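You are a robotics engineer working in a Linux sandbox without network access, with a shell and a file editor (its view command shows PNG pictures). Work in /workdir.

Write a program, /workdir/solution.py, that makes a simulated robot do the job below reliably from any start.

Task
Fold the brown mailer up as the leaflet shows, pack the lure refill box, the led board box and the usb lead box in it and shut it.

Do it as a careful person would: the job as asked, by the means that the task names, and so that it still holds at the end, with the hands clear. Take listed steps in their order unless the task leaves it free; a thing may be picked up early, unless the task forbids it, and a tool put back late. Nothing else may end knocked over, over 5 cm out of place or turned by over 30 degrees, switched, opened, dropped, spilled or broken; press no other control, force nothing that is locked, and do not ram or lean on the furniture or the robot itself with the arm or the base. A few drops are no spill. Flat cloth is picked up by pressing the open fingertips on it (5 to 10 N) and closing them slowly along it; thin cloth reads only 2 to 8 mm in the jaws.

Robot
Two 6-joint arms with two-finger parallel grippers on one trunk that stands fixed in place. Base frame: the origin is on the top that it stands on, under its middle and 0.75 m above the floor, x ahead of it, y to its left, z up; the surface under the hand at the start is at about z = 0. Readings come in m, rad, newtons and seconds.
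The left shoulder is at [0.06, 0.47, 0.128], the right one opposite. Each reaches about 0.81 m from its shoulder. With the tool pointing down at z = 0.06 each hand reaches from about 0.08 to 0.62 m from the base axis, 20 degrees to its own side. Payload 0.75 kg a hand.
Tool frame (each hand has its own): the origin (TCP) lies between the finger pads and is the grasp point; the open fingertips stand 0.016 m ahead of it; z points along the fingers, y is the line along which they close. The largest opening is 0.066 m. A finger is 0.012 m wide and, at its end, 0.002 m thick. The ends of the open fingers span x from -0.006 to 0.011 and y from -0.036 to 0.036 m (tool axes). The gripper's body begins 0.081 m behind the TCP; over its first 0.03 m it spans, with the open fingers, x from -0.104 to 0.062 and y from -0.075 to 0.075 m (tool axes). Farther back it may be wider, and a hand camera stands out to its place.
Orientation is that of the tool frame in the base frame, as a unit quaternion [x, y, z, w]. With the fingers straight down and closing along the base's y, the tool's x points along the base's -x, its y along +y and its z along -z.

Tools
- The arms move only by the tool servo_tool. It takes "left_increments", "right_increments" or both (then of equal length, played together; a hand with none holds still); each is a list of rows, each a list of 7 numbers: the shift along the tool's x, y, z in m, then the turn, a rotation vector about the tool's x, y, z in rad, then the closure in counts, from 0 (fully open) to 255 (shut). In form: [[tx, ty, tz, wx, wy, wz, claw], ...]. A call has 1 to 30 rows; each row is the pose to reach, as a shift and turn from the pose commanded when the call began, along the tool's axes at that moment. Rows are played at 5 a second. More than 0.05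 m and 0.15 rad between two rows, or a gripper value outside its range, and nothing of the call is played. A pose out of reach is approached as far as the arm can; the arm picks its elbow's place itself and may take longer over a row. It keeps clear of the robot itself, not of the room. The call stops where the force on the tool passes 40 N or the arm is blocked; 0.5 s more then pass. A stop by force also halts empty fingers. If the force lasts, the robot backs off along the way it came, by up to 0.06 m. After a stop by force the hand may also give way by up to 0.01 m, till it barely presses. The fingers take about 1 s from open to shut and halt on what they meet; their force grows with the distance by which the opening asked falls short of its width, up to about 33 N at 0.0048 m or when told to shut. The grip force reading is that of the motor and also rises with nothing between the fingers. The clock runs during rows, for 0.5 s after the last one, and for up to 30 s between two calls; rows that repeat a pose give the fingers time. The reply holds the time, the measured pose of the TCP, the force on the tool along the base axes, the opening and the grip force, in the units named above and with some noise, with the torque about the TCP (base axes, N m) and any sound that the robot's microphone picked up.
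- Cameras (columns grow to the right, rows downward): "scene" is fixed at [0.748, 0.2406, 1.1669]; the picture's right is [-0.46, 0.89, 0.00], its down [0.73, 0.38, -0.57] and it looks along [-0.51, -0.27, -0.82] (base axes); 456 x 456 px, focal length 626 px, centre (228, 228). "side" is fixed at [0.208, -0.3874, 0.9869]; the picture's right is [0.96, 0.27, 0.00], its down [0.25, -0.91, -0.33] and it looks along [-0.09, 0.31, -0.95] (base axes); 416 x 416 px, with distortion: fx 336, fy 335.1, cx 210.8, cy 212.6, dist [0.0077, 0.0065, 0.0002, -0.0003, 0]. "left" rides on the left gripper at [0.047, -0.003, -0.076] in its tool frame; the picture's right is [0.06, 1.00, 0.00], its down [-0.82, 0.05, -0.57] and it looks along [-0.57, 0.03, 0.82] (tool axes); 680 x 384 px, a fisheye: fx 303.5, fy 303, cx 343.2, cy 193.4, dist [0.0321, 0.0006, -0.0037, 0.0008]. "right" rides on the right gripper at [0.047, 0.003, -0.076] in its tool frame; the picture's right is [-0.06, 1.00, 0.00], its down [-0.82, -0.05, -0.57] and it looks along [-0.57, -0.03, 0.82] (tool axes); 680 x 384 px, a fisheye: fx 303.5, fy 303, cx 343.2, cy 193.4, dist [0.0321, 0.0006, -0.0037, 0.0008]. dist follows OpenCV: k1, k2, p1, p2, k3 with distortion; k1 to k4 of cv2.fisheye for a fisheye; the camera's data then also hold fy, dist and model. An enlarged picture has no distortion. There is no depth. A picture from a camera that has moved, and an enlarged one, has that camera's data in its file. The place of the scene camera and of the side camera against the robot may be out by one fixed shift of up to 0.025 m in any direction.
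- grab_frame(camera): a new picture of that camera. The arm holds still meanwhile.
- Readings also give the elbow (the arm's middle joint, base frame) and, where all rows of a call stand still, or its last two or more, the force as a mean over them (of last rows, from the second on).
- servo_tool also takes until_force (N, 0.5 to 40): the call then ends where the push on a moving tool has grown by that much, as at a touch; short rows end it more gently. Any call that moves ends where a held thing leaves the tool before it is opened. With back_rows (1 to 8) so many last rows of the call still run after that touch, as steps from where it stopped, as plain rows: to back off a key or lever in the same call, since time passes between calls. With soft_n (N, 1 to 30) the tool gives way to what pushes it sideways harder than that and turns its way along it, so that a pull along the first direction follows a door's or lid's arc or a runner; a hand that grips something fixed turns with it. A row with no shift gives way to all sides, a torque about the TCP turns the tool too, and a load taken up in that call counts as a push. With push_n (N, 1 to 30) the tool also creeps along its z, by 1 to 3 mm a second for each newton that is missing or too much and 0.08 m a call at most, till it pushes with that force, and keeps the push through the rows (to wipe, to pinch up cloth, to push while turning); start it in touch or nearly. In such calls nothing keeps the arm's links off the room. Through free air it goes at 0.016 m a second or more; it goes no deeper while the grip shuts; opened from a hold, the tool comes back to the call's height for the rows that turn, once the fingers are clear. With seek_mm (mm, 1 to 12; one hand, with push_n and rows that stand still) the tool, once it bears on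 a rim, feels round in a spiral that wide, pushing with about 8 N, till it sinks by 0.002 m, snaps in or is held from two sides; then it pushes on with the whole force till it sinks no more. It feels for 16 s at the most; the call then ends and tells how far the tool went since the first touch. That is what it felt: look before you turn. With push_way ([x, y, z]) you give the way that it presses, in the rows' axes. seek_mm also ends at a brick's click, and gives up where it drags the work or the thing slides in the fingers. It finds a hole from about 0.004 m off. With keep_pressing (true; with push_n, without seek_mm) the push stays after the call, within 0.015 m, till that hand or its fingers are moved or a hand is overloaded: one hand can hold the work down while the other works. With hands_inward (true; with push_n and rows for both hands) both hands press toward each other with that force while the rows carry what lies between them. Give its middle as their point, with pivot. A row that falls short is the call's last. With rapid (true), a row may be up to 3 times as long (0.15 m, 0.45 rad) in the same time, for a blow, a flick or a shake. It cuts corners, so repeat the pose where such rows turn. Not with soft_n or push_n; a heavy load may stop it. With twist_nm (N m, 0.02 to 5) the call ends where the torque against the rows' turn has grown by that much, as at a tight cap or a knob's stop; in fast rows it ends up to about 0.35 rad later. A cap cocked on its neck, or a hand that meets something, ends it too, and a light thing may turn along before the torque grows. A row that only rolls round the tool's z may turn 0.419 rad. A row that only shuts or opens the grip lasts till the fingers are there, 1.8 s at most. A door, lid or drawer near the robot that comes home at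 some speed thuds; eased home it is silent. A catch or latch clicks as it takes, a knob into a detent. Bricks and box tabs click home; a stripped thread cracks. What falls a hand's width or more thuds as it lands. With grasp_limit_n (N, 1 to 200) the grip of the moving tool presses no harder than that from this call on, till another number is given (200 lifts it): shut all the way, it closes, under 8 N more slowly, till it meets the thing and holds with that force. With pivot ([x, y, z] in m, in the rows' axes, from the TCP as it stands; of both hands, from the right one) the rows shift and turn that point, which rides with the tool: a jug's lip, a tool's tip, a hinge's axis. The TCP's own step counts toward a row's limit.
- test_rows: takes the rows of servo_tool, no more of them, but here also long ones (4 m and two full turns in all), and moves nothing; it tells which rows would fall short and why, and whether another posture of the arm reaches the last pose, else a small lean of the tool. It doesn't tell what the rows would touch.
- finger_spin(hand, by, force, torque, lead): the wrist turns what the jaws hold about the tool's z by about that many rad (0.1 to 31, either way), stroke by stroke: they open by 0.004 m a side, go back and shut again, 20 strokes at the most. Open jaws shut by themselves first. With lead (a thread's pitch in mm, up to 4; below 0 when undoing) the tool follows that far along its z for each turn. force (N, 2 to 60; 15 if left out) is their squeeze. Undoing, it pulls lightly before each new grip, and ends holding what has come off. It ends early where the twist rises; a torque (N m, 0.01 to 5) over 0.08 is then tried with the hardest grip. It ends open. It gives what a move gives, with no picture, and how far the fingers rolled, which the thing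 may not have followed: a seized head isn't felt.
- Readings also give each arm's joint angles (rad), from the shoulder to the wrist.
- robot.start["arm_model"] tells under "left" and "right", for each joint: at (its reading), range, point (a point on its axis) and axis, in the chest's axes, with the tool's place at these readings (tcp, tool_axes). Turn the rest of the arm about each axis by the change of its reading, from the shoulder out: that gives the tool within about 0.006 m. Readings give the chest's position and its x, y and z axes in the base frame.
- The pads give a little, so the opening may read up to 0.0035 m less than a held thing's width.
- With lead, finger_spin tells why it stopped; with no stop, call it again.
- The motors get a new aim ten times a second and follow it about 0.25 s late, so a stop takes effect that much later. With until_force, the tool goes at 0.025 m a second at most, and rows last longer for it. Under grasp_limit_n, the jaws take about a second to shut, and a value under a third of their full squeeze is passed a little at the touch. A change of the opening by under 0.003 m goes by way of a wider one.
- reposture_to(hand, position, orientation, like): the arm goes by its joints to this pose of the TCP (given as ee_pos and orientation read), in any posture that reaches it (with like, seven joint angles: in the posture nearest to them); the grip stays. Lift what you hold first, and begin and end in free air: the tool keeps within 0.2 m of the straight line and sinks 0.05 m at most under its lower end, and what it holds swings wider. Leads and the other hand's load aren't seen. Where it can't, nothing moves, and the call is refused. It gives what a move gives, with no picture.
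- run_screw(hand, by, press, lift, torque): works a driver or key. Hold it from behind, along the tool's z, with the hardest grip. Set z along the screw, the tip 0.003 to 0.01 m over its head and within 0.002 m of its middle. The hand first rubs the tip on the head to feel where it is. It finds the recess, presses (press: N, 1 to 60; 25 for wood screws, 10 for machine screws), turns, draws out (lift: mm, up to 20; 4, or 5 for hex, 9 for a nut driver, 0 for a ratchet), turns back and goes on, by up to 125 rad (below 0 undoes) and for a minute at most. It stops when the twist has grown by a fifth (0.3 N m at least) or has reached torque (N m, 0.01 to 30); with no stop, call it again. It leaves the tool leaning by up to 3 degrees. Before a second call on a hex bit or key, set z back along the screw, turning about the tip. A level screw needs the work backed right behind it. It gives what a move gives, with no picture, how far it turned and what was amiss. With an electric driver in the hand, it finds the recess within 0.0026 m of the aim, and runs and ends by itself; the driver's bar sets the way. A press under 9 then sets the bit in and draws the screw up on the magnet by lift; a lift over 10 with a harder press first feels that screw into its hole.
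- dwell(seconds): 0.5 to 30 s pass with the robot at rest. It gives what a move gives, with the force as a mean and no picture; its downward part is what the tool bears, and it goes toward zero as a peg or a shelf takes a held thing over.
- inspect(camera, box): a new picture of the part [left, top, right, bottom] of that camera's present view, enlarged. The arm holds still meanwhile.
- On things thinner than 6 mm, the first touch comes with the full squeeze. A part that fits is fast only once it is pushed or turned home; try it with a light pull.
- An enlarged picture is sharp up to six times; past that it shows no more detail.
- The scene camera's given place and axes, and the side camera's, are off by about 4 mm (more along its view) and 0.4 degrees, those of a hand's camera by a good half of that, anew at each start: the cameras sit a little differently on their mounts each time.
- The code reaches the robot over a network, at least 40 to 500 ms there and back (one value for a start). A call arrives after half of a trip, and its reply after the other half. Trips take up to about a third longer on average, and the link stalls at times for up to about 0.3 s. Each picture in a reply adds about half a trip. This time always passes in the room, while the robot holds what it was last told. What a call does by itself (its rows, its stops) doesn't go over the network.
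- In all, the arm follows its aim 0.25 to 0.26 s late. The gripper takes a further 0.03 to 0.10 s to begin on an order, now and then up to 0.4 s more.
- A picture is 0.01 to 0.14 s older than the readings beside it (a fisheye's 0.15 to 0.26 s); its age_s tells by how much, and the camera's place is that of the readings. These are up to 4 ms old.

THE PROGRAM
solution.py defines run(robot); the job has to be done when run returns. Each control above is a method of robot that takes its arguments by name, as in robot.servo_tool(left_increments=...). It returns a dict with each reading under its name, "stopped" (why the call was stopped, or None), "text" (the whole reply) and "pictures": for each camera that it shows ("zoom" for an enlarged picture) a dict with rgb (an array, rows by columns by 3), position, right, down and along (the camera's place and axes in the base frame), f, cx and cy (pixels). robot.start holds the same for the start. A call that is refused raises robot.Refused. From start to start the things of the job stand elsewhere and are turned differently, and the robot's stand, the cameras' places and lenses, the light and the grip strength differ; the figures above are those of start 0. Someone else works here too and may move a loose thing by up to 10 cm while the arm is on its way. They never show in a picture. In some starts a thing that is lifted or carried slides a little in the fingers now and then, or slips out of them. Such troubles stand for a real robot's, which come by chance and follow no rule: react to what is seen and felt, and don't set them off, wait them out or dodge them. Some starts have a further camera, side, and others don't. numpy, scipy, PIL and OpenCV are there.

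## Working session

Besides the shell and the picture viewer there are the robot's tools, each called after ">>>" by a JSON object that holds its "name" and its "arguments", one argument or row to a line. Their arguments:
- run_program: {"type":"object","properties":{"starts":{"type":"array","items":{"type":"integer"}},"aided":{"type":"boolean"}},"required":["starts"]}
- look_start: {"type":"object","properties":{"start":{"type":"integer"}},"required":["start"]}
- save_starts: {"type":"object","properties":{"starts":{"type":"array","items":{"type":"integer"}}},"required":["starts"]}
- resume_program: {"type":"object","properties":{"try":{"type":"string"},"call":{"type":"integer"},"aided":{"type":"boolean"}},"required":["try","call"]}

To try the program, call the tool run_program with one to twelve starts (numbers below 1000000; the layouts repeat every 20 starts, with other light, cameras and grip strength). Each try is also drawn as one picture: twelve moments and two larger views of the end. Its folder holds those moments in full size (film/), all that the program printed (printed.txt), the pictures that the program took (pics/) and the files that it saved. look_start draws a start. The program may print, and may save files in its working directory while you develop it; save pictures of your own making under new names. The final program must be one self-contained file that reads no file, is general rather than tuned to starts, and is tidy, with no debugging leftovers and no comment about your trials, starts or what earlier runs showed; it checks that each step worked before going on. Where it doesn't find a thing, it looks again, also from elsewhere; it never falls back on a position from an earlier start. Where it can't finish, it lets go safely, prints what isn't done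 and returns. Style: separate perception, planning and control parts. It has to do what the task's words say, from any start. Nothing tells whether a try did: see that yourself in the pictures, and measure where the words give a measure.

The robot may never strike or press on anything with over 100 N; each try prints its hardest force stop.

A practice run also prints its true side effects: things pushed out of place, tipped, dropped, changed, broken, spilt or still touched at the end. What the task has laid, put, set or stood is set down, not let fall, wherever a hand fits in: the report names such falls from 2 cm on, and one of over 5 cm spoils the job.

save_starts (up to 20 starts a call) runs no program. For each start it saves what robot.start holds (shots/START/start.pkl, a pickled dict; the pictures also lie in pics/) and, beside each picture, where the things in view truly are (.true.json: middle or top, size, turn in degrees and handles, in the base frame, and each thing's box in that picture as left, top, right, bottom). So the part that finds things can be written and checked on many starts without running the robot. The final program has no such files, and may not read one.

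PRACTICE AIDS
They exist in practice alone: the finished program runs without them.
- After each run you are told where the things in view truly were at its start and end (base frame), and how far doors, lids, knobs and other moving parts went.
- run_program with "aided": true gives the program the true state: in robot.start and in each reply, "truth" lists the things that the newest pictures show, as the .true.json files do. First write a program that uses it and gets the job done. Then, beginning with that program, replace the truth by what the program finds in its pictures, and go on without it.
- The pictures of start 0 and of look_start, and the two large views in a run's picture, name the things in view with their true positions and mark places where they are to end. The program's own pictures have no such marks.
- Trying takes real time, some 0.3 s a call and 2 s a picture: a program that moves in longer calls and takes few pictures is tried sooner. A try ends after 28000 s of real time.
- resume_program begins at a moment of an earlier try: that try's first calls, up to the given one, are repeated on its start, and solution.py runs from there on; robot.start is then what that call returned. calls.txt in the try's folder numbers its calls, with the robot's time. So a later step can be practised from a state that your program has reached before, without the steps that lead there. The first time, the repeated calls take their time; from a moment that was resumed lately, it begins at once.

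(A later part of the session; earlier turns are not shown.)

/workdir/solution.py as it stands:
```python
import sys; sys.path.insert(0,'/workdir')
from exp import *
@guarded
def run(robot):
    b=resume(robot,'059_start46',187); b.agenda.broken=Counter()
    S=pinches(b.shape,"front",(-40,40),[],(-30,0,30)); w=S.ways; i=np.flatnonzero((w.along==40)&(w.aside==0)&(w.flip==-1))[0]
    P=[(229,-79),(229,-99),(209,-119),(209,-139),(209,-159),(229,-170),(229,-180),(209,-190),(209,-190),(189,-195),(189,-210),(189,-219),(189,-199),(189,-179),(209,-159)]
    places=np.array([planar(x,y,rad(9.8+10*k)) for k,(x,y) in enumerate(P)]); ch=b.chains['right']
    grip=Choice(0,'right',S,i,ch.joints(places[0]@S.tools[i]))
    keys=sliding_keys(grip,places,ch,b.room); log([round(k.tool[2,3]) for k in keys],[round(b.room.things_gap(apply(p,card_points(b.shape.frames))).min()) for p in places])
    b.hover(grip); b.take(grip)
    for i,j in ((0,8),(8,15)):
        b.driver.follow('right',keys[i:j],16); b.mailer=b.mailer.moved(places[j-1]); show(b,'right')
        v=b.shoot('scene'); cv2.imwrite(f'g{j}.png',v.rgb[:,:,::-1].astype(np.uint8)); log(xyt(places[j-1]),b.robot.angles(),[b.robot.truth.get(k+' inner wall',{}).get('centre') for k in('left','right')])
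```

>>> {"name": "resume_program", "arguments": {
  "try": "059_start46",
  "call": 187,
  "aided": true
}}

```text
start 46: the program ran to its end; ended at 401 s after 12 calls; force stops 0; side effects: mailer front is still touched; picture: runs/062_start46/film.png
truly, at the start (base frame, m): brown mailer middle [0.103, -0.186, 0.002], turned 52.0 degrees; lure refill box middle [0.114, 0.207, 0.02], turned -129.0 degrees; brown mailer inside top [0.099, -0.184, 0.003], turned 52.0 degrees; led board box middle [0.186, 0.156, 0.02], turned -126.0 degrees; usb lead box middle [0.257, 0.104, 0.021], turned -122.0 degrees; brown mailer right front ear middle [0.242, -0.149, 0.002], turned to -0.0 degrees (shut 90.0, open 0.0); brown mailer right wall top middle [0.201, -0.061, 0.002], turned to 0.0 degrees (shut 90.0, open 0.0); brown mailer right inner wall middle [0.222, -0.034, 0.002], turned to 0.0 degrees (shut 90.0, open 0.0); brown mailer right outer wall middle [0.18, -0.088, 0.002], turned to -0.0 degrees (shut 90.0, open 0.0); spares board middle [0.186, 0.156, 0.006], turned -126.0 degrees; brown mailer front wall middle [0.172, -0.24, 0.002], turned to 0.0 degrees (shut 90.0, open 0.0); brown mailer right back ear middle [0.105, -0.042, 0.002], turned to 0.0 degrees (shut 90.0, open 0.0); brown mailer left front ear middle [0.1, -0.33, 0.002], turned to -0.0 degrees (shut 90.0, open 0.0); brown mailer back wall middle [0.033, -0.132, 0.002], turned to -0.0 degrees (shut 90.0, open 0.0); brown mailer right lid wing middle [0.03, 0.004, 0.002], turned to 0.0 degrees (shut 90.0, open 0.0); brown mailer left outer wall middle [0.025, -0.285, 0.002], turned to -0.0 degrees (shut 90.0, open 0.0)
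truly, at the end (base frame, m): brown mailer middle [0.213, -0.156, 0.003], turned 150.0 degrees; lure refill box middle [0.114, 0.207, 0.02], turned -129.0 degrees; brown mailer inside top [0.211, -0.16, 0.005], turned 150.0 degrees; led board box middle [0.186, 0.156, 0.02], turned -126.0 degrees; usb lead box middle [0.257, 0.104, 0.021], turned -122.0 degrees; brown mailer front wall middle [0.243, -0.103, 0.036], turned to 80.6 degrees (shut 90.0, open 0.0); brown mailer left front ear middle [0.343, -0.16, 0.035], turned to 0.4 degrees (shut 90.0, open 0.0); brown mailer left outer wall middle [0.322, -0.218, 0.004], turned to 0.8 degrees (shut 90.0, open 0.0); brown mailer back wall middle [0.184, -0.208, 0.033], turned to 85.0 degrees (shut 90.0, open 0.0); brown mailer left wall top middle [0.352, -0.235, 0.004], turned to 1.2 degrees (shut 90.0, open 0.0); brown mailer lid middle [0.179, -0.217, 0.119], turned to 0.2 degrees (shut 90.0, open 0.0); brown mailer left back ear middle [0.281, -0.27, 0.031], turned to -12.9 degrees (shut 90.0, open 0.0); brown mailer right front ear middle [0.143, -0.047, 0.035], turned to 0.4 degrees (shut 90.0, open 0.0); brown mailer left lid wing middle [0.271, -0.268, 0.119], turned to 1.2 degrees (shut 90.0, open 0.0); brown mailer left inner wall middle [0.382, -0.252, 0.006], turned to 1.0 degrees (shut 90.0, open 0.0); brown mailer right outer wall middle [0.105, -0.095, 0.003], turned to 0.2 degrees (shut 90.0, open 0.0)
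truly, parts that move: brown mailer right front ear turns from 90 (shut) to 0 (open) degrees: -0 at the start, -0 to 0.4 on the way, 0.4 at the end; brown mailer right wall top turns from 90 (shut) to 0 (open) degrees: 0 at the start, 0 to 0 on the way, 0 at the end; brown mailer right inner wall turns from 90 (shut) to 0 (open) degrees: 0 at the start, 0 to 0 on the way, 0 at the end; brown mailer right outer wall turns from 90 (shut) to 0 (open) degrees: -0 at the start, -0 to 0.2 on the way, 0.2 at the end; brown mailer front wall turns from 90 (shut) to 0 (open) degrees: 0 at the start, 0 to 82.9 on the way, 80.6 at the end; brown mailer right back ear turns from 90 (shut) to 0 (open) degrees: 0 at the start, -12.9 to 0 on the way, -12.9 at the end; brown mailer left front ear turns from 90 (shut) to 0 (open) degrees: -0 at the start, -0 to 0.4 on the way, 0.4 at the end; brown mailer back wall turns from 90 (shut) to 0 (open) degrees: -0 at the start, -0 to 87.3 on the way, 85 at the end
```

```bash
cd /workdir; cat runs/062*/out.txt | cut -c1-250
```

```text
[61, 61, 61, 61, 75, 75, 75, 75, 75, 75, 75, 61, 61, 61, 61] [38, 49, 39, 27, 28, 21, -10, -5, -6, 20, 57, 94, 112, 130, 118]
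  [190] NO sh0.61 mv [-4.9 -4.7 -0.3] BAD LBE=0/-13
  [193] glance sh0.89 mv [-1.7 -0.6 -0. ]
[195] set+grip r tip [-37.6 -61.3  41.4] err [ 0.   0.2 -1.5] F [2. 2. 4.] op 1.7
[196]  r tip [-42.7 -62.   57. ] err [-1.   0.2 -2. ] F [ 4. -3.  0.] op 1.7
[ 209.  -190.    79.8] | BW=85 FW=78 LBE=-13 LOW=2 RBE=-13? | [215, -186, 16] 80 t6 [[0.18, -0.377, 0.006], None]
[198]  r tip [-38.3 -60.6  45.3] err [0.1 1.5 0.1] F [0. 5. 1.] op 1.7
[ 209.  -159.   149.8] | BW=85 FW=80 LBE=-13 RBE=-13? | [213, -156, 3] 150 t2 [[0.382, -0.252, 0.006], None]
```

```bash
cd /workdir && (N=2 V=1 timeout 100 python3 mock.py 0 > my/ma.txt 2>&1 &  N=2 V=1 timeout 100 python3 mock.py 14 > my/mb.txt 2>&1; wait); grep -hE "^[0-9]+ |Error|RANGE" my/ma.txt my/mb.txt; python3 mkall.py 42 && rm -rf my/src063 && cp -r src my/src063
```

```text
0 ok [ 223.3 -142.3   89.9] slides 12 sim 808 cpu 49 0.1 0.7 0.9 0.4 <10> 1.1 <19> <24> 2.3 <17> 1.7 1.6 <23> 2.4 1.0 1.1 0.9 3.4 |8| 0.2 0.0 0.0 |9| 0.0 0.1 1.0 1.2
14 ok [ 108.   154.6 -135.3] slides 9 sim 704 cpu 38 0.7 0.1 0.1 0.0 0.7 1.7 2.1 1.2 1.1 0.7 1.4 1.5 1.9 |6| 0.2 0.1 0.0 |6| 0.1 0.0 0.8 0.9
```

>>> {"name": "run_program", "arguments": {
  "starts": [60,66,47,50,41,55,49,54,58,59]
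}}

```text
start 60: the program ran to its end; ended at 1164 s after 527 calls; force stops 1, the hardest at 47 N; side effects: none; picture: runs/063_start60/film.png
truly, at the start (base frame, m): brown mailer middle [0.086, -0.189, 0.002], turned 33.0 degrees; lure refill box middle [0.309, 0.133, 0.02], turned 112.0 degrees; brown mailer inside top [0.084, -0.186, 0.003], turned 33.0 degrees; led board box middle [0.23, 0.095, 0.02], turned 116.0 degrees; usb lead box middle [0.151, 0.057, 0.021], turned 119.0 degrees; spares board middle [0.23, 0.095, 0.006], turned 116.0 degrees; brown mailer right inner wall middle [0.249, -0.083, 0.002], turned to 0.0 degrees (shut 90.0, open 0.0); brown mailer right front ear middle [0.23, -0.199, 0.002], turned to -0.0 degrees (shut 90.0, open 0.0); brown mailer right wall top middle [0.22, -0.102, 0.002], turned to 0.0 degrees (shut 90.0, open 0.0); brown mailer right outer wall middle [0.191, -0.121, 0.002], turned to -0.0 degrees (shut 90.0, open 0.0); brown mailer right back ear middle [0.135, -0.054, 0.002], turned to 0.0 degrees (shut 90.0, open 0.0); brown mailer front wall middle [0.134, -0.263, 0.002], turned to 0.0 degrees (shut 90.0, open 0.0); brown mailer right lid wing middle [0.079, 0.015, 0.002], turned to 0.0 degrees (shut 90.0, open 0.0); brown mailer back wall middle [0.038, -0.116, 0.002], turned to -0.0 degrees (shut 90.0, open 0.0); brown mailer left front ear middle [0.037, -0.325, 0.002], turned to -0.0 degrees (shut 90.0, open 0.0); brown mailer lid middle [-0.009, -0.043, 0.002], turned to -0.0 degrees (shut 90.0, open 0.0)
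truly, at the end (base frame, m): brown mailer middle [0.302, -0.191, 0.002], turned -13.0 degrees; lure refill box middle [0.303, -0.191, 0.011], turned 78.0 degrees; brown mailer inside top [0.303, -0.187, 0.003], turned -13.0 degrees; led board box middle [0.304, -0.19, 0.027], turned 77.0 degrees; usb lead box middle [0.304, -0.188, 0.044], turned 77.0 degrees; brown mailer left wall top middle [0.214, -0.171, 0.065], turned to 82.8 degrees (shut 90.0, open 0.0); brown mailer left front ear middle [0.207, -0.202, 0.032], turned to 89.5 degrees (shut 90.0, open 0.0); brown mailer lid middle [0.302, -0.191, 0.062], turned to 91.3 degrees (shut 90.0, open 0.0); brown mailer front wall middle [0.289, -0.247, 0.033], turned to 89.1 degrees (shut 90.0, open 0.0); brown mailer tuck flap middle [0.29, -0.244, 0.032], turned to 88.3 degrees (shut 90.0, open 0.0); brown mailer left lid wing middle [0.226, -0.173, 0.039], turned to 100.6 degrees (shut 90.0, open 0.0); brown mailer left inner wall middle [0.218, -0.172, 0.034], turned to 96.5 degrees (shut 90.0, open 0.0); brown mailer left outer wall middle [0.211, -0.171, 0.033], turned to 89.6 degrees (shut 90.0, open 0.0); brown mailer left back ear middle [0.221, -0.141, 0.031], turned to 89.5 degrees (shut 90.0, open 0.0); brown mailer right wall top middle [0.39, -0.211, 0.065], turned to 82.7 degrees (shut 90.0, open 0.0); brown mailer right front ear middle [0.383, -0.242, 0.032], turned to 89.5 degrees (shut 90.0, open 0.0)
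truly, parts that move: brown mailer right inner wall turns from 90 (shut) to 0 (open) degrees: 0 at the start, 0 to 103.6 on the way, 96.6 at the end; brown mailer right front ear turns from 90 (shut) to 0 (open) degrees: -0 at the start, -16.9 to 169.4 on the way, 89.5 at the end; brown mailer right wall top turns from 90 (shut) to 0 (open) degrees: 0 at the start, -1.2 to 98.2 on the way, 82.7 at the end; brown mailer right outer wall turns from 90 (shut) to 0 (open) degrees: -0 at the start, -0.2 to 90.5 on the way, 89.6 at the end; brown mailer right back ear turns from 90 (shut) to 0 (open) degrees: 0 at the start, -39.1 to 164.7 on the way, 89.5 at the end; brown mailer front wall turns from 90 (shut) to 0 (open) degrees: 0 at the start, -0.3 to 142.5 on the way, 89.1 at the end; brown mailer right lid wing turns from 90 (shut) to 0 (open) degrees: 0 at the start, 0 to 163.3 on the way, 95.4 at the end; brown mailer back wall turns from 90 (shut) to 0 (open) degrees: -0 at the start, -1.1 to 150.9 on the way, 91.1 at the end

start 66: the program ran to its end; ended at 1138 s after 695 calls; force stops 2, the hardest at 43 N; side effects: lead box was dropped, not set down; usb lead box was let fall 8 cm into its place; picture: runs/063_start66/film.png
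truly, at the start (base frame, m): brown mailer middle [0.103, -0.186, 0.002], turned 52.0 degrees; lure refill box middle [0.114, 0.207, 0.02], turned -129.0 degrees; brown mailer inside top [0.099, -0.184, 0.003], turned 52.0 degrees; led board box middle [0.185, 0.156, 0.02], turned -126.0 degrees; usb lead box middle [0.257, 0.104, 0.021], turned -122.0 degrees; brown mailer right front ear middle [0.242, -0.149, 0.002], turned to -0.0 degrees (shut 90.0, open 0.0); spares board middle [0.185, 0.156, 0.006], turned -126.0 degrees; brown mailer right inner wall middle [0.222, -0.034, 0.002], turned to 0.0 degrees (shut 90.0, open 0.0); brown mailer front wall middle [0.172, -0.24, 0.002], turned to 0.0 degrees (shut 90.0, open 0.0); brown mailer right wall top middle [0.201, -0.061, 0.002], turned to 0.0 degrees (shut 90.0, open 0.0); brown mailer right outer wall middle [0.18, -0.088, 0.002], turned to -0.0 degrees (shut 90.0, open 0.0); brown mailer right back ear middle [0.105, -0.042, 0.002], turned to 0.0 degrees (shut 90.0, open 0.0); brown mailer left front ear middle [0.1, -0.33, 0.002], turned to -0.0 degrees (shut 90.0, open 0.0); brown mailer right lid wing middle [0.03, 0.004, 0.002], turned to 0.0 degrees (shut 90.0, open 0.0); brown mailer back wall middle [0.033, -0.132, 0.002], turned to -0.0 degrees (shut 90.0, open 0.0); brown mailer left outer wall middle [0.025, -0.285, 0.002], turned to -0.0 degrees (shut 90.0, open 0.0)
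truly, at the end (base frame, m): brown mailer middle [0.166, -0.106, 0.002], turned 158.0 degrees; lure refill box middle [0.165, -0.109, 0.011], turned 68.0 degrees; brown mailer inside top [0.165, -0.11, 0.003], turned 158.0 degrees; led board box middle [0.164, -0.111, 0.027], turned 67.0 degrees; usb lead box middle [0.252, 0.019, 0.019], turned -78.0 degrees; brown mailer tuck flap middle [0.14, -0.171, 0.202], turned to -0.5 degrees (shut 90.0, open 0.0); brown mailer left lid wing middle [0.239, -0.205, 0.12], turned to 1.2 degrees (shut 90.0, open 0.0); brown mailer lid middle [0.142, -0.166, 0.119], turned to -0.7 degrees (shut 90.0, open 0.0); brown mailer right lid wing middle [0.045, -0.125, 0.12], turned to 0.9 degrees (shut 90.0, open 0.0); brown mailer left wall top middle [0.25, -0.14, 0.065], turned to 80.2 degrees (shut 90.0, open 0.0); brown mailer back wall middle [0.144, -0.16, 0.033], turned to 86.7 degrees (shut 90.0, open 0.0); brown mailer left inner wall middle [0.246, -0.139, 0.035], turned to 99.0 degrees (shut 90.0, open 0.0); brown mailer left outer wall middle [0.253, -0.142, 0.033], turned to 89.6 degrees (shut 90.0, open 0.0); spares board middle [0.185, 0.156, 0.006], turned -126.0 degrees; brown mailer right wall top middle [0.083, -0.072, 0.065], turned to 84.3 degrees (shut 90.0, open 0.0); brown mailer right back ear middle [0.07, -0.103, 0.033], turned to 89.5 degrees (shut 90.0, open 0.0)
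truly, parts that move: brown mailer right front ear turns from 90 (shut) to 0 (open) degrees: -0 at the start, -10.5 to 169.1 on the way, 89.5 at the end; brown mailer right inner wall turns from 90 (shut) to 0 (open) degrees: 0 at the start, 0 to 105.8 on the way, 95.1 at the end; brown mailer front wall turns from 90 (shut) to 0 (open) degrees: 0 at the start, 0 to 140 on the way, 89.5 at the end; brown mailer right wall top turns from 90 (shut) to 0 (open) degrees: 0 at the start, -0.8 to 99.1 on the way, 84.3 at the end; brown mailer right outer wall turns from 90 (shut) to 0 (open) degrees: -0 at the start, -0.2 to 90.4 on the way, 89.6 at the end; brown mailer right back ear turns from 90 (shut) to 0 (open) degrees: 0 at the start, -44.1 to 164.9 on the way, 89.5 at the end; brown mailer left front ear turns from 90 (shut) to 0 (open) degrees: -0 at the start, -10.5 to 169 on the way, 89.5 at the end; brown mailer right lid wing turns from 90 (shut) to 0 (open) degrees: 0 at the start, 0 to 1.2 on the way, 0.9 at the end

start 47: the program ran to its end; ended at 1318 s after 548 calls; force stops 1, the hardest at 44 N; side effects: none; picture: runs/063_start47/film.png
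truly, at the start (base frame, m): brown mailer middle [0.073, -0.231, 0.002], turned 20.0 degrees; lure refill box middle [0.295, 0.182, 0.02], turned 127.0 degrees; brown mailer inside top [0.072, -0.227, 0.003], turned 20.0 degrees; led board box middle [0.228, 0.125, 0.02], turned 131.0 degrees; usb lead box middle [0.161, 0.068, 0.021], turned 134.0 degrees; spares board middle [0.228, 0.125, 0.006], turned 131.0 degrees; brown mailer right inner wall middle [0.255, -0.165, 0.002], turned to 0.0 degrees (shut 90.0, open 0.0); brown mailer right lid wing middle [0.112, -0.03, 0.002], turned to 0.0 degrees (shut 90.0, open 0.0); brown mailer right back ear middle [0.152, -0.11, 0.002], turned to 0.0 degrees (shut 90.0, open 0.0); brown mailer right wall top middle [0.223, -0.176, 0.002], turned to 0.0 degrees (shut 90.0, open 0.0); brown mailer right front ear middle [0.211, -0.273, 0.002], turned to -0.0 degrees (shut 90.0, open 0.0); brown mailer right outer wall middle [0.19, -0.188, 0.002], turned to -0.0 degrees (shut 90.0, open 0.0); brown mailer front wall middle [0.103, -0.313, 0.002], turned to 0.0 degrees (shut 90.0, open 0.0); brown mailer lid middle [0.014, -0.067, 0.002], turned to -0.0 degrees (shut 90.0, open 0.0); brown mailer back wall middle [0.043, -0.148, 0.002], turned to -0.0 degrees (shut 90.0, open 0.0); brown mailer tuck flap middle [-0.015, 0.011, 0.002], turned to -0.0 degrees (shut 90.0, open 0.0)
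truly, at the end (base frame, m): brown mailer middle [0.298, -0.111, 0.002], turned 54.0 degrees; lure refill box middle [0.296, -0.109, 0.011], turned 143.0 degrees; brown mailer inside top [0.294, -0.109, 0.003], turned 54.0 degrees; led board box middle [0.291, -0.109, 0.027], turned 143.0 degrees; usb lead box middle [0.295, -0.105, 0.044], turned 144.0 degrees; brown mailer left wall top middle [0.244, -0.184, 0.065], turned to 80.9 degrees (shut 90.0, open 0.0); brown mailer left outer wall middle [0.242, -0.186, 0.033], turned to 89.6 degrees (shut 90.0, open 0.0); brown mailer left lid wing middle [0.25, -0.174, 0.039], turned to 97.9 degrees (shut 90.0, open 0.0); brown mailer left inner wall middle [0.246, -0.181, 0.035], turned to 98.4 degrees (shut 90.0, open 0.0); brown mailer left front ear middle [0.27, -0.202, 0.032], turned to 89.5 degrees (shut 90.0, open 0.0); brown mailer left back ear middle [0.219, -0.165, 0.031], turned to 89.5 degrees (shut 90.0, open 0.0); brown mailer lid middle [0.297, -0.111, 0.062], turned to 91.2 degrees (shut 90.0, open 0.0); spares board middle [0.229, 0.128, 0.006], turned 130.0 degrees; brown mailer front wall middle [0.343, -0.145, 0.033], turned to 89.0 degrees (shut 90.0, open 0.0); brown mailer tuck flap middle [0.341, -0.143, 0.032], turned to 88.4 degrees (shut 90.0, open 0.0); brown mailer back wall middle [0.253, -0.078, 0.033], turned to 91.2 degrees (shut 90.0, open 0.0)
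truly, parts that move: brown mailer right inner wall turns from 90 (shut) to 0 (open) degrees: 0 at the start, -0.3 to 99.3 on the way, 95.8 at the end; brown mailer right lid wing turns from 90 (shut) to 0 (open) degrees: 0 at the start, 0 to 163.4 on the way, 96.2 at the end; brown mailer right back ear turns from 90 (shut) to 0 (open) degrees: 0 at the start, -30.3 to 155.2 on the way, 89.5 at the end; brown mailer right wall top turns from 90 (shut) to 0 (open) degrees: 0 at the start, -3.8 to 98.6 on the way, 83.5 at the end; brown mailer right front ear turns from 90 (shut) to 0 (open) degrees: -0 at the start, -4.1 to 170.4 on the way, 89.5 at the end; brown mailer right outer wall turns from 90 (shut) to 0 (open) degrees: -0 at the start, -3.7 to 90.4 on the way, 89.6 at the end; brown mailer front wall turns from 90 (shut) to 0 (open) degrees: 0 at the start, -0.1 to 136.2 on the way, 89 at the end; brown mailer lid turns from 90 (shut) to 0 (open) degrees: -0 at the start, -0 to 91.2 on the way, 91.2 at the end

start 50: the program ran to its end; ended at 1237 s after 628 calls; force stops 6, the hardest at 49 N; side effects: mailer lid is still touched; picture: runs/063_start50/film.png
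truly, at the start (base frame, m): brown mailer middle [0.044, -0.201, 0.002], turned 79.0 degrees; lure refill box middle [0.188, 0.105, 0.02], turned 21.0 degrees; brown mailer inside top [0.04, -0.2, 0.003], turned 79.0 degrees; led board box middle [0.151, 0.185, 0.02], turned 25.0 degrees; usb lead box middle [0.114, 0.264, 0.021], turned 28.0 degrees; brown mailer right front ear middle [0.152, -0.105, 0.002], turned to -0.0 degrees (shut 90.0, open 0.0); brown mailer front wall middle [0.13, -0.218, 0.002], turned to 0.0 degrees (shut 90.0, open 0.0); spares board middle [0.151, 0.185, 0.006], turned 25.0 degrees; brown mailer right outer wall middle [0.069, -0.078, 0.002], turned to -0.0 degrees (shut 90.0, open 0.0); brown mailer right wall top middle [0.076, -0.044, 0.002], turned to 0.0 degrees (shut 90.0, open 0.0); brown mailer right inner wall middle [0.082, -0.011, 0.002], turned to 0.0 degrees (shut 90.0, open 0.0); brown mailer left front ear middle [0.107, -0.331, 0.002], turned to -0.0 degrees (shut 90.0, open 0.0); brown mailer right back ear middle [-0.018, -0.071, 0.002], turned to 0.0 degrees (shut 90.0, open 0.0); brown mailer left outer wall middle [0.02, -0.324, 0.002], turned to -0.0 degrees (shut 90.0, open 0.0); brown mailer back wall middle [-0.042, -0.184, 0.002], turned to -0.0 degrees (shut 90.0, open 0.0); brown mailer left wall top middle [0.013, -0.358, 0.002], turned to 0.0 degrees (shut 90.0, open 0.0)
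truly, at the end (base frame, m): brown mailer middle [0.185, -0.172, 0.002], turned -25.0 degrees; lure refill box middle [0.186, -0.17, 0.011], turned -115.0 degrees; brown mailer inside top [0.186, -0.169, 0.003], turned -25.0 degrees; led board box middle [0.187, -0.171, 0.027], turned 66.0 degrees; usb lead box middle [0.186, -0.171, 0.043], turned 66.0 degrees; brown mailer back wall middle [0.208, -0.122, 0.033], turned to 91.2 degrees (shut 90.0, open 0.0); brown mailer lid middle [0.185, -0.172, 0.062], turned to 91.2 degrees (shut 90.0, open 0.0); brown mailer tuck flap middle [0.162, -0.221, 0.032], turned to 88.4 degrees (shut 90.0, open 0.0); brown mailer front wall middle [0.161, -0.224, 0.033], turned to 89.1 degrees (shut 90.0, open 0.0); brown mailer left wall top middle [0.103, -0.135, 0.065], turned to 80.0 degrees (shut 90.0, open 0.0); brown mailer left lid wing middle [0.112, -0.138, 0.039], turned to 95.2 degrees (shut 90.0, open 0.0); brown mailer right lid wing middle [0.258, -0.205, 0.039], turned to 94.6 degrees (shut 90.0, open 0.0); brown mailer right wall top middle [0.267, -0.21, 0.065], turned to 80.5 degrees (shut 90.0, open 0.0); brown mailer left inner wall middle [0.106, -0.137, 0.035], turned to 99.3 degrees (shut 90.0, open 0.0); brown mailer right inner wall middle [0.263, -0.208, 0.035], turned to 98.8 degrees (shut 90.0, open 0.0); brown mailer right front ear middle [0.253, -0.239, 0.032], turned to 89.5 degrees (shut 90.0, open 0.0)
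truly, parts that move: brown mailer right front ear turns from 90 (shut) to 0 (open) degrees: -0 at the start, -17.9 to 169.1 on the way, 89.5 at the end; brown mailer front wall turns from 90 (shut) to 0 (open) degrees: 0 at the start, -0.1 to 142.9 on the way, 89.1 at the end; brown mailer right outer wall turns from 90 (shut) to 0 (open) degrees: -0 at the start, -0 to 90.5 on the way, 89.6 at the end; brown mailer right wall top turns from 90 (shut) to 0 (open) degrees: 0 at the start, 0 to 93.2 on the way, 80.5 at the end; brown mailer right inner wall turns from 90 (shut) to 0 (open) degrees: 0 at the start, 0 to 108.9 on the way, 98.8 at the end; brown mailer left front ear turns from 90 (shut) to 0 (open) degrees: -0 at the start, -17.9 to 167.8 on the way, 89.5 at the end; brown mailer right back ear turns from 90 (shut) to 0 (open) degrees: 0 at the start, -27.8 to 171.8 on the way, 89.5 at the end; brown mailer left outer wall turns from 90 (shut) to 0 (open) degrees: -0 at the start, -0.1 to 90.4 on the way, 89.6 at the end

start 41: the program ran to its end; ended at 633 s after 278 calls; force stops 0; side effects: none; picture: runs/063_start41/film.png
truly, at the start (base frame, m): brown mailer middle [0.091, -0.124, 0.002], turned 31.0 degrees; lure refill box middle [0.415, -0.066, 0.02], turned 2.0 degrees; brown mailer inside top [0.089, -0.12, 0.003], turned 31.0 degrees; led board box middle [0.407, 0.021, 0.02], turned 6.0 degrees; usb lead box middle [0.398, 0.109, 0.021], turned 9.0 degrees; spares board middle [0.407, 0.021, 0.006], turned 6.0 degrees; brown mailer right inner wall middle [0.259, -0.025, 0.002], turned to 0.0 degrees (shut 90.0, open 0.0); brown mailer right wall top middle [0.229, -0.043, 0.002], turned to 0.0 degrees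 (shut 90.0, open 0.0); brown mailer right front ear middle [0.234, -0.14, 0.002], turned to -0.0 degrees (shut 90.0, open 0.0); brown mailer right outer wall middle [0.199, -0.06, 0.002], turned to -0.0 degrees (shut 90.0, open 0.0); brown mailer right back ear middle [0.146, 0.009, 0.002], turned to 0.0 degrees (shut 90.0, open 0.0); brown mailer front wall middle [0.136, -0.199, 0.002], turned to 0.0 degrees (shut 90.0, open 0.0); brown mailer right lid wing middle [0.093, 0.08, 0.002], turned to 0.0 degrees (shut 90.0, open 0.0); brown mailer left front ear middle [0.036, -0.257, 0.002], turned to -0.0 degrees (shut 90.0, open 0.0); brown mailer back wall middle [0.047, -0.048, 0.002], turned to -0.0 degrees (shut 90.0, open 0.0); brown mailer lid middle [0.003, 0.026, 0.002], turned to -0.0 degrees (shut 90.0, open 0.0)
truly, at the end (base frame, m): brown mailer middle [0.246, -0.15, 0.002], turned 143.0 degrees; lure refill box middle [0.415, -0.066, 0.02], turned 2.0 degrees; brown mailer inside top [0.244, -0.153, 0.003], turned 143.0 degrees; led board box middle [0.407, 0.021, 0.02], turned 6.0 degrees; usb lead box middle [0.398, 0.109, 0.021], turned 9.0 degrees; brown mailer tuck flap middle [0.092, -0.355, 0.002], turned to -0.4 degrees (shut 90.0, open 0.0); brown mailer right lid wing middle [0.057, -0.226, 0.002], turned to 1.2 degrees (shut 90.0, open 0.0); brown mailer lid middle [0.142, -0.289, 0.002], turned to 0.1 degrees (shut 90.0, open 0.0); brown mailer left lid wing middle [0.223, -0.35, 0.014], turned to 32.7 degrees (shut 90.0, open 0.0); brown mailer right back ear middle [0.102, -0.15, 0.002], turned to 1.3 degrees (shut 90.0, open 0.0); brown mailer back wall middle [0.193, -0.22, 0.002], turned to -0.0 degrees (shut 90.0, open 0.0);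 mailer leaflet middle [-0.196, 0.156, 0.133], turned 45.0 degrees
truly, parts that move: brown mailer right inner wall turns from 90 (shut) to 0 (open) degrees: 0 at the start, 0 to 1.9 on the way, 0.9 at the end; brown mailer right wall top turns from 90 (shut) to 0 (open) degrees: 0 at the start, 0 to 2.1 on the way, 0.8 at the end; brown mailer right front ear turns from 90 (shut) to 0 (open) degrees: -0 at the start, -7.4 to 0.1 on the way, -1 at the end; brown mailer right outer wall turns from 90 (shut) to 0 (open) degrees: -0 at the start, -0 to 2.4 on the way, 0.4 at the end; brown mailer right back ear turns from 90 (shut) to 0 (open) degrees: 0 at the start, 0 to 1.4 on the way, 1.3 at the end; brown mailer front wall turns from 90 (shut) to 0 (open) degrees: 0 at the start, -0.1 to 138.5 on the way, 82.1 at the end; brown mailer right lid wing turns from 90 (shut) to 0 (open) degrees: 0 at the start, 0 to 1.3 on the way, 1.2 at the end; brown mailer left front ear turns from 90 (shut) to 0 (open) degrees: -0 at the start, -7.4 to 0.6 on the way, -0.7 at the end

start 55: the program ran to its end; ended at 909 s after 501 calls; force stops 7, the hardest at 49 N; side effects: none; picture: runs/063_start55/film.png
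truly, at the start (base frame, m): brown mailer middle [0.077, -0.215, 0.002], turned 10.0 degrees; lure refill box middle [0.349, 0.145, 0.02], turned -141.0 degrees; brown mailer inside top [0.076, -0.211, 0.003], turned 10.0 degrees; led board box middle [0.409, 0.08, 0.02], turned -137.0 degrees; usb lead box middle [0.468, 0.016, 0.021], turned -134.0 degrees; spares board middle [0.409, 0.08, 0.006], turned -137.0 degrees; brown mailer right lid wing middle [0.151, -0.024, 0.002], turned to 0.0 degrees (shut 90.0, open 0.0); brown mailer right inner wall middle [0.268, -0.181, 0.002], turned to 0.0 degrees (shut 90.0, open 0.0); brown mailer right wall top middle [0.234, -0.187, 0.002], turned to 0.0 degrees (shut 90.0, open 0.0); brown mailer right back ear middle [0.175, -0.11, 0.002], turned to 0.0 degrees (shut 90.0, open 0.0); brown mailer right front ear middle [0.205, -0.28, 0.002], turned to -0.0 degrees (shut 90.0, open 0.0); brown mailer right outer wall middle [0.2, -0.193, 0.002], turned to -0.0 degrees (shut 90.0, open 0.0); brown mailer lid middle [0.047, -0.043, 0.002], turned to -0.0 degrees (shut 90.0, open 0.0); brown mailer tuck flap middle [0.033, 0.039, 0.002], turned to -0.0 degrees (shut 90.0, open 0.0); brown mailer back wall middle [0.062, -0.128, 0.002], turned to -0.0 degrees (shut 90.0, open 0.0); brown mailer front wall middle [0.092, -0.301, 0.002], turned to 0.0 degrees (shut 90.0, open 0.0)
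truly, at the end (base frame, m): brown mailer middle [0.219, -0.198, 0.002], turned 164.0 degrees; lure refill box middle [0.349, 0.145, 0.02], turned -141.0 degrees; brown mailer inside top [0.218, -0.202, 0.003], turned 164.0 degrees; led board box middle [0.409, 0.08, 0.02], turned -137.0 degrees; usb lead box middle [0.468, 0.016, 0.021], turned -134.0 degrees; brown mailer left inner wall middle [0.327, -0.228, 0.073], turned to 66.7 degrees (shut 90.0, open 0.0); brown mailer right front ear middle [0.145, -0.134, 0.038], turned to 92.1 degrees (shut 90.0, open 0.0); brown mailer left lid wing middle [0.303, -0.289, 0.119], turned to 1.2 degrees (shut 90.0, open 0.0); brown mailer left wall top middle [0.351, -0.234, 0.052], turned to 29.9 degrees (shut 90.0, open 0.0); brown mailer front wall middle [0.237, -0.134, 0.031], turned to 72.6 degrees (shut 90.0, open 0.0); brown mailer left front ear middle [0.318, -0.182, 0.038], turned to 87.5 degrees (shut 90.0, open 0.0); brown mailer left outer wall middle [0.33, -0.229, 0.025], turned to 48.1 degrees (shut 90.0, open 0.0); brown mailer left back ear middle [0.299, -0.255, 0.034], turned to 84.2 degrees (shut 90.0, open 0.0); brown mailer right back ear middle [0.125, -0.207, 0.034], turned to 92.4 degrees (shut 90.0, open 0.0); brown mailer right lid wing middle [0.101, -0.233, 0.12], turned to 0.7 degrees (shut 90.0, open 0.0); brown mailer right outer wall middle [0.099, -0.164, 0.002], turned to -0.0 degrees (shut 90.0, open 0.0)
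truly, parts that move: brown mailer right lid wing turns from 90 (shut) to 0 (open) degrees: 0 at the start, 0 to 0.9 on the way, 0.7 at the end; brown mailer right inner wall turns from 90 (shut) to 0 (open) degrees: 0 at the start, -0.4 to 1.2 on the way, 0.8 at the end; brown mailer right wall top turns from 90 (shut) to 0 (open) degrees: 0 at the start, -0.8 to 1.3 on the way, 0.9 at the end; brown mailer right back ear turns from 90 (shut) to 0 (open) degrees: 0 at the start, -46.1 to 167.3 on the way, 92.4 at the end; brown mailer right front ear turns from 90 (shut) to 0 (open) degrees: -0 at the start, -4.2 to 170 on the way, 92.1 at the end; brown mailer right outer wall turns from 90 (shut) to 0 (open) degrees: -0 at the start, -1.1 to 3.1 on the way, -0 at the end; brown mailer lid turns from 90 (shut) to 0 (open) degrees: -0 at the start, -1.1 to 8.6 on the way, 0.5 at the end; brown mailer tuck flap turns from 90 (shut) to 0 (open) degrees: -0 at the start, -0 to -0 on the way, 0 at the end

start 49: the program ran to its end; ended at 1121 s after 603 calls; force stops 7, the hardest at 53 N; side effects: none; picture: runs/063_start49/film.png
truly, at the start (base frame, m): brown mailer middle [0.167, 0.085, 0.002], turned -85.0 degrees; lure refill box middle [0.265, -0.399, 0.02], turned 10.0 degrees; brown mailer inside top [0.171, 0.085, 0.003], turned -85.0 degrees; led board box middle [0.244, -0.313, 0.02], turned 14.0 degrees; usb lead box middle [0.223, -0.228, 0.021], turned 17.0 degrees; brown mailer left lid wing middle [0.333, 0.204, 0.002], turned to 0.0 degrees (shut 90.0, open 0.0); spares board middle [0.244, -0.313, 0.006], turned 14.0 degrees; brown mailer left back ear middle [0.244, 0.207, 0.002], turned to 0.0 degrees (shut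 90.0, open 0.0); brown mailer left inner wall middle [0.151, 0.278, 0.002], turned to 0.0 degrees (shut 90.0, open 0.0); brown mailer left wall top middle [0.154, 0.244, 0.002], turned to 0.0 degrees (shut 90.0, open 0.0); brown mailer left outer wall middle [0.157, 0.209, 0.002], turned to -0.0 degrees (shut 90.0, open 0.0); brown mailer tuck flap middle [0.424, 0.106, 0.002], turned to -0.0 degrees (shut 90.0, open 0.0); brown mailer lid middle [0.341, 0.099, 0.002], turned to -0.0 degrees (shut 90.0, open 0.0); mailer leaflet middle [0.585, 0.086, 0.133], turned -96.0 degrees
truly, at the end (base frame, m): brown mailer middle [0.282, -0.016, 0.002], turned 51.0 degrees; lure refill box middle [0.279, -0.009, 0.011], turned -39.0 degrees; led board box middle [0.279, -0.011, 0.027], turned -38.0 degrees; usb lead box middle [0.277, -0.009, 0.044], turned -37.0 degrees; spares board middle [0.244, -0.313, 0.006], turned 14.0 degrees; brown mailer left wall top middle [0.226, -0.086, 0.065], turned to 80.1 degrees (shut 90.0, open 0.0); brown mailer left outer wall middle [0.224, -0.089, 0.033], turned to 89.6 degrees (shut 90.0, open 0.0); brown mailer left inner wall middle [0.228, -0.083, 0.035], turned to 99.2 degrees (shut 90.0, open 0.0); brown mailer left lid wing middle [0.231, -0.078, 0.039], turned to 93.2 degrees (shut 90.0, open 0.0)
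truly, parts that move: brown mailer left lid wing turns from 90 (shut) to 0 (open) degrees: 0 at the start, -1.7 to 162.3 on the way, 93.2 at the end; brown mailer left back ear turns from 90 (shut) to 0 (open) degrees: 0 at the start, -54 to 172 on the way, 89.5 at the end; brown mailer left inner wall turns from 90 (shut) to 0 (open) degrees: 0 at the start, 0 to 109.4 on the way, 99.2 at the end; brown mailer left wall top turns from 90 (shut) to 0 (open) degrees: 0 at the start, -0.6 to 98.9 on the way, 80.1 at the end; brown mailer left outer wall turns from 90 (shut) to 0 (open) degrees: -0 at the start, -18.7 to 90.5 on the way, 89.6 at the end; brown mailer tuck flap turns from 90 (shut) to 0 (open) degrees: -0 at the start, -0 to 126.6 on the way, 88.4 at the end; brown mailer lid turns from 90 (shut) to 0 (open) degrees: -0 at the start, -2.4 to 91.2 on the way, 91.2 at the end; brown mailer left front ear turns from 90 (shut) to 0 (open) degrees: -0 at the start, -19.3 to 168.8 on the way, 89.5 at the end

start 54: the program ran to its end; ended at 1045 s after 565 calls; force stops 3, the hardest at 47 N; side effects: none; picture: runs/063_start54/film.png
truly, at the start (base frame, m): brown mailer middle [0.223, 0.141, 0.002], turned -104.0 degrees; lure refill box middle [0.394, -0.308, 0.02], turned 24.0 degrees; brown mailer inside top [0.227, 0.14, 0.003], turned -104.0 degrees; led board box middle [0.354, -0.23, 0.02], turned 27.0 degrees; usb lead box middle [0.314, -0.152, 0.021], turned 31.0 degrees; spares board middle [0.354, -0.23, 0.006], turned 27.0 degrees; brown mailer back wall middle [0.309, 0.12, 0.002], turned to -0.0 degrees (shut 90.0, open 0.0); brown mailer lid middle [0.392, 0.099, 0.002], turned to -0.0 degrees (shut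 90.0, open 0.0); brown mailer right lid wing middle [0.368, -0.003, 0.002], turned to 0.0 degrees (shut 90.0, open 0.0); brown mailer right back ear middle [0.28, 0.009, 0.002], turned to 0.0 degrees (shut 90.0, open 0.0); brown mailer tuck flap middle [0.473, 0.08, 0.002], turned to -0.0 degrees (shut 90.0, open 0.0); brown mailer left lid wing middle [0.418, 0.201, 0.002], turned to 0.0 degrees (shut 90.0, open 0.0); brown mailer left back ear middle [0.335, 0.232, 0.002], turned to 0.0 degrees (shut 90.0, open 0.0); brown mailer right outer wall middle [0.193, 0.02, 0.002], turned to -0.0 degrees (shut 90.0, open 0.0); brown mailer right wall top middle [0.185, -0.014, 0.002], turned to 0.0 degrees (shut 90.0, open 0.0); brown mailer left outer wall middle [0.253, 0.262, 0.002], turned to -0.0 degrees (shut 90.0, open 0.0)
truly, at the end (base frame, m): brown mailer middle [0.306, 0.07, 0.002], turned 83.0 degrees; lure refill box middle [0.294, 0.071, 0.011], turned -4.0 degrees; brown mailer inside top [0.302, 0.071, 0.003], turned 83.0 degrees; led board box middle [0.298, 0.07, 0.027], turned -7.0 degrees; usb lead box middle [0.299, 0.07, 0.044], turned -7.0 degrees; brown mailer right wall top middle [0.316, 0.16, 0.065], turned to 87.4 degrees (shut 90.0, open 0.0); brown mailer right back ear middle [0.286, 0.163, 0.031], turned to 89.5 degrees (shut 90.0, open 0.0); brown mailer right lid wing middle [0.314, 0.152, 0.039], turned to 90.4 degrees (shut 90.0, open 0.0); brown mailer right outer wall middle [0.317, 0.163, 0.033], turned to 89.6 degrees (shut 90.0, open 0.0); brown mailer right inner wall middle [0.316, 0.156, 0.034], turned to 91.9 degrees (shut 90.0, open 0.0); brown mailer back wall middle [0.25, 0.077, 0.033], turned to 91.1 degrees (shut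 90.0, open 0.0); brown mailer lid middle [0.305, 0.07, 0.062], turned to 91.3 degrees (shut 90.0, open 0.0); spares board middle [0.354, -0.23, 0.006], turned 27.0 degrees
truly, parts that move: brown mailer back wall turns from 90 (shut) to 0 (open) degrees: -0 at the start, -0.3 to 154 on the way, 91.1 at the end; brown mailer lid turns from 90 (shut) to 0 (open) degrees: -0 at the start, -1.4 to 91.3 on the way, 91.3 at the end; brown mailer right lid wing turns from 90 (shut) to 0 (open) degrees: 0 at the start, 0 to 159.6 on the way, 90.4 at the end; brown mailer right back ear turns from 90 (shut) to 0 (open) degrees: 0 at the start, -51.4 to 170.2 on the way, 89.5 at the end; brown mailer tuck flap turns from 90 (shut) to 0 (open) degrees: -0 at the start, -0.4 to 121.8 on the way, 88.3 at the end; brown mailer left lid wing turns from 90 (shut) to 0 (open) degrees: 0 at the start, 0 to 156.1 on the way, 90.8 at the end; brown mailer left back ear turns from 90 (shut) to 0 (open) degrees: 0 at the start, -46.5 to 164.7 on the way, 89.5 at the end; brown mailer right outer wall turns from 90 (shut) to 0 (open) degrees: -0 at the start, -0.2 to 90.4 on the way, 89.6 at the end

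start 58: the program ran to its end; ended at 1367 s after 562 calls; force stops 2, the hardest at 40 N; side effects: none; picture: runs/063_start58/film.png
truly, at the start (base frame, m): brown mailer middle [0.17, 0.066, 0.002], turned -108.0 degrees; lure refill box middle [0.328, -0.251, 0.02], turned 106.0 degrees; brown mailer inside top [0.174, 0.065, 0.003], turned -108.0 degrees; led board box middle [0.245, -0.28, 0.02], turned 109.0 degrees; usb lead box middle [0.162, -0.309, 0.021], turned 113.0 degrees; brown mailer lid middle [0.336, 0.013, 0.002], turned to -0.0 degrees (shut 90.0, open 0.0); brown mailer back wall middle [0.254, 0.039, 0.002], turned to -0.0 degrees (shut 90.0, open 0.0); brown mailer right lid wing middle [0.304, -0.088, 0.002], turned to 0.0 degrees (shut 90.0, open 0.0); brown mailer right back ear middle [0.217, -0.07, 0.002], turned to 0.0 degrees (shut 90.0, open 0.0); brown mailer tuck flap middle [0.415, -0.013, 0.002], turned to -0.0 degrees (shut 90.0, open 0.0); brown mailer left lid wing middle [0.368, 0.113, 0.002], turned to 0.0 degrees (shut 90.0, open 0.0); brown mailer left back ear middle [0.288, 0.149, 0.002], turned to 0.0 degrees (shut 90.0, open 0.0); brown mailer right outer wall middle [0.132, -0.053, 0.002], turned to -0.0 degrees (shut 90.0, open 0.0); brown mailer right wall top middle [0.121, -0.086, 0.002], turned to 0.0 degrees (shut 90.0, open 0.0); brown mailer right inner wall middle [0.111, -0.119, 0.002], turned to 0.0 degrees (shut 90.0, open 0.0); brown mailer left outer wall middle [0.208, 0.185, 0.002], turned to -0.0 degrees (shut 90.0, open 0.0)
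truly, at the end (base frame, m): brown mailer middle [0.301, 0.057, 0.002], turned 129.0 degrees; lure refill box middle [0.299, 0.057, 0.011], turned 39.0 degrees; brown mailer inside top [0.298, 0.054, 0.003], turned 129.0 degrees; led board box middle [0.298, 0.055, 0.027], turned 40.0 degrees; usb lead box middle [0.297, 0.055, 0.044], turned 40.0 degrees; brown mailer right wall top middle [0.244, 0.127, 0.065], turned to 82.0 degrees (shut 90.0, open 0.0); spares board middle [0.245, -0.28, 0.006], turned 109.0 degrees; brown mailer right outer wall middle [0.242, 0.129, 0.033], turned to 89.6 degrees (shut 90.0, open 0.0); brown mailer right front ear middle [0.269, 0.147, 0.032], turned to 89.5 degrees (shut 90.0, open 0.0); brown mailer right inner wall middle [0.246, 0.124, 0.034], turned to 97.3 degrees (shut 90.0, open 0.0); brown mailer right lid wing middle [0.25, 0.118, 0.039], turned to 95.6 degrees (shut 90.0, open 0.0)
truly, parts that move: brown mailer lid turns from 90 (shut) to 0 (open) degrees: -0 at the start, -1.8 to 91.2 on the way, 91.2 at the end; brown mailer back wall turns from 90 (shut) to 0 (open) degrees: -0 at the start, -0.4 to 154 on the way, 91.2 at the end; brown mailer right lid wing turns from 90 (shut) to 0 (open) degrees: 0 at the start, -13.5 to 162.1 on the way, 95.6 at the end; brown mailer right back ear turns from 90 (shut) to 0 (open) degrees: 0 at the start, -51.2 to 155.3 on the way, 89.5 at the end; brown mailer tuck flap turns from 90 (shut) to 0 (open) degrees: -0 at the start, -0 to 124.1 on the way, 88.4 at the end; brown mailer left lid wing turns from 90 (shut) to 0 (open) degrees: 0 at the start, -0.4 to 160.8 on the way, 94.4 at the end; brown mailer left back ear turns from 90 (shut) to 0 (open) degrees: 0 at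 the start, -49.8 to 169.7 on the way, 89.5 at the end; brown mailer right outer wall turns from 90 (shut) to 0 (open) degrees: -0 at the start, -0.2 to 90.4 on the way, 89.6 at the end

start 59: the program ran to its end; ended at 1137 s after 555 calls; force stops 6, the hardest at 46 N; side effects: none; picture: runs/063_start59/film.png
truly, at the start (base frame, m): brown mailer middle [0.2, 0.102, 0.002], turned -114.0 degrees; lure refill box middle [0.243, -0.22, 0.02], turned 99.0 degrees; brown mailer inside top [0.204, 0.1, 0.003], turned -114.0 degrees; led board box middle [0.158, -0.24, 0.02], turned 103.0 degrees; usb lead box middle [0.072, -0.259, 0.021], turned 106.0 degrees; brown mailer right back ear middle [0.233, -0.038, 0.002], turned to 0.0 degrees (shut 90.0, open 0.0); brown mailer back wall middle [0.281, 0.066, 0.002], turned to -0.0 degrees (shut 90.0, open 0.0); brown mailer right lid wing middle [0.317, -0.065, 0.002], turned to 0.0 degrees (shut 90.0, open 0.0); brown mailer lid middle [0.36, 0.031, 0.002], turned to -0.0 degrees (shut 90.0, open 0.0); brown mailer right outer wall middle [0.15, -0.012, 0.002], turned to -0.0 degrees (shut 90.0, open 0.0); brown mailer tuck flap middle [0.435, -0.003, 0.002], turned to -0.0 degrees (shut 90.0, open 0.0); brown mailer right wall top middle [0.135, -0.044, 0.002], turned to 0.0 degrees (shut 90.0, open 0.0); brown mailer left lid wing middle [0.403, 0.127, 0.002], turned to 0.0 degrees (shut 90.0, open 0.0); brown mailer left back ear middle [0.326, 0.172, 0.002], turned to 0.0 degrees (shut 90.0, open 0.0); brown mailer right inner wall middle [0.122, -0.075, 0.002], turned to 0.0 degrees (shut 90.0, open 0.0); brown mailer right front ear middle [0.075, 0.032, 0.002], turned to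 -0.0 degrees (shut 90.0, open 0.0)
truly, at the end (base frame, m): brown mailer middle [0.314, 0.04, 0.002], turned 122.0 degrees; lure refill box middle [0.311, 0.04, 0.011], turned 32.0 degrees; brown mailer inside top [0.31, 0.038, 0.003], turned 122.0 degrees; led board box middle [0.311, 0.036, 0.027], turned 32.0 degrees; usb lead box middle [0.316, 0.039, 0.044], turned 32.0 degrees; spares board middle [0.158, -0.24, 0.006], turned 103.0 degrees; brown mailer right wall top middle [0.265, 0.116, 0.065], turned to 80.5 degrees (shut 90.0, open 0.0); brown mailer right outer wall middle [0.264, 0.119, 0.033], turned to 89.6 degrees (shut 90.0, open 0.0); brown mailer right inner wall middle [0.267, 0.113, 0.035], turned to 98.8 degrees (shut 90.0, open 0.0); brown mailer right lid wing middle [0.27, 0.107, 0.039], turned to 94.6 degrees (shut 90.0, open 0.0); brown mailer right front ear middle [0.292, 0.133, 0.032], turned to 89.5 degrees (shut 90.0, open 0.0)
truly, parts that move: brown mailer right back ear turns from 90 (shut) to 0 (open) degrees: 0 at the start, -50.9 to 172 on the way, 89.5 at the end; brown mailer back wall turns from 90 (shut) to 0 (open) degrees: -0 at the start, -1.5 to 153.9 on the way, 91.2 at the end; brown mailer right lid wing turns from 90 (shut) to 0 (open) degrees: 0 at the start, -13.7 to 162.1 on the way, 94.6 at the end; brown mailer lid turns from 90 (shut) to 0 (open) degrees: -0 at the start, -2.2 to 91.2 on the way, 91.2 at the end; brown mailer right outer wall turns from 90 (shut) to 0 (open) degrees: -0 at the start, -0.3 to 90.5 on the way, 89.6 at the end; brown mailer tuck flap turns from 90 (shut) to 0 (open) degrees: -0 at the start, -0 to 123.5 on the way, 88.4 at the end; brown mailer right wall top turns from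 90 (shut) to 0 (open) degrees: 0 at the start, -0.3 to 98.6 on the way, 80.5 at the end; brown mailer left lid wing turns from 90 (shut) to 0 (open) degrees: 0 at the start, 0 to 163.4 on the way, 95.3 at the end
```

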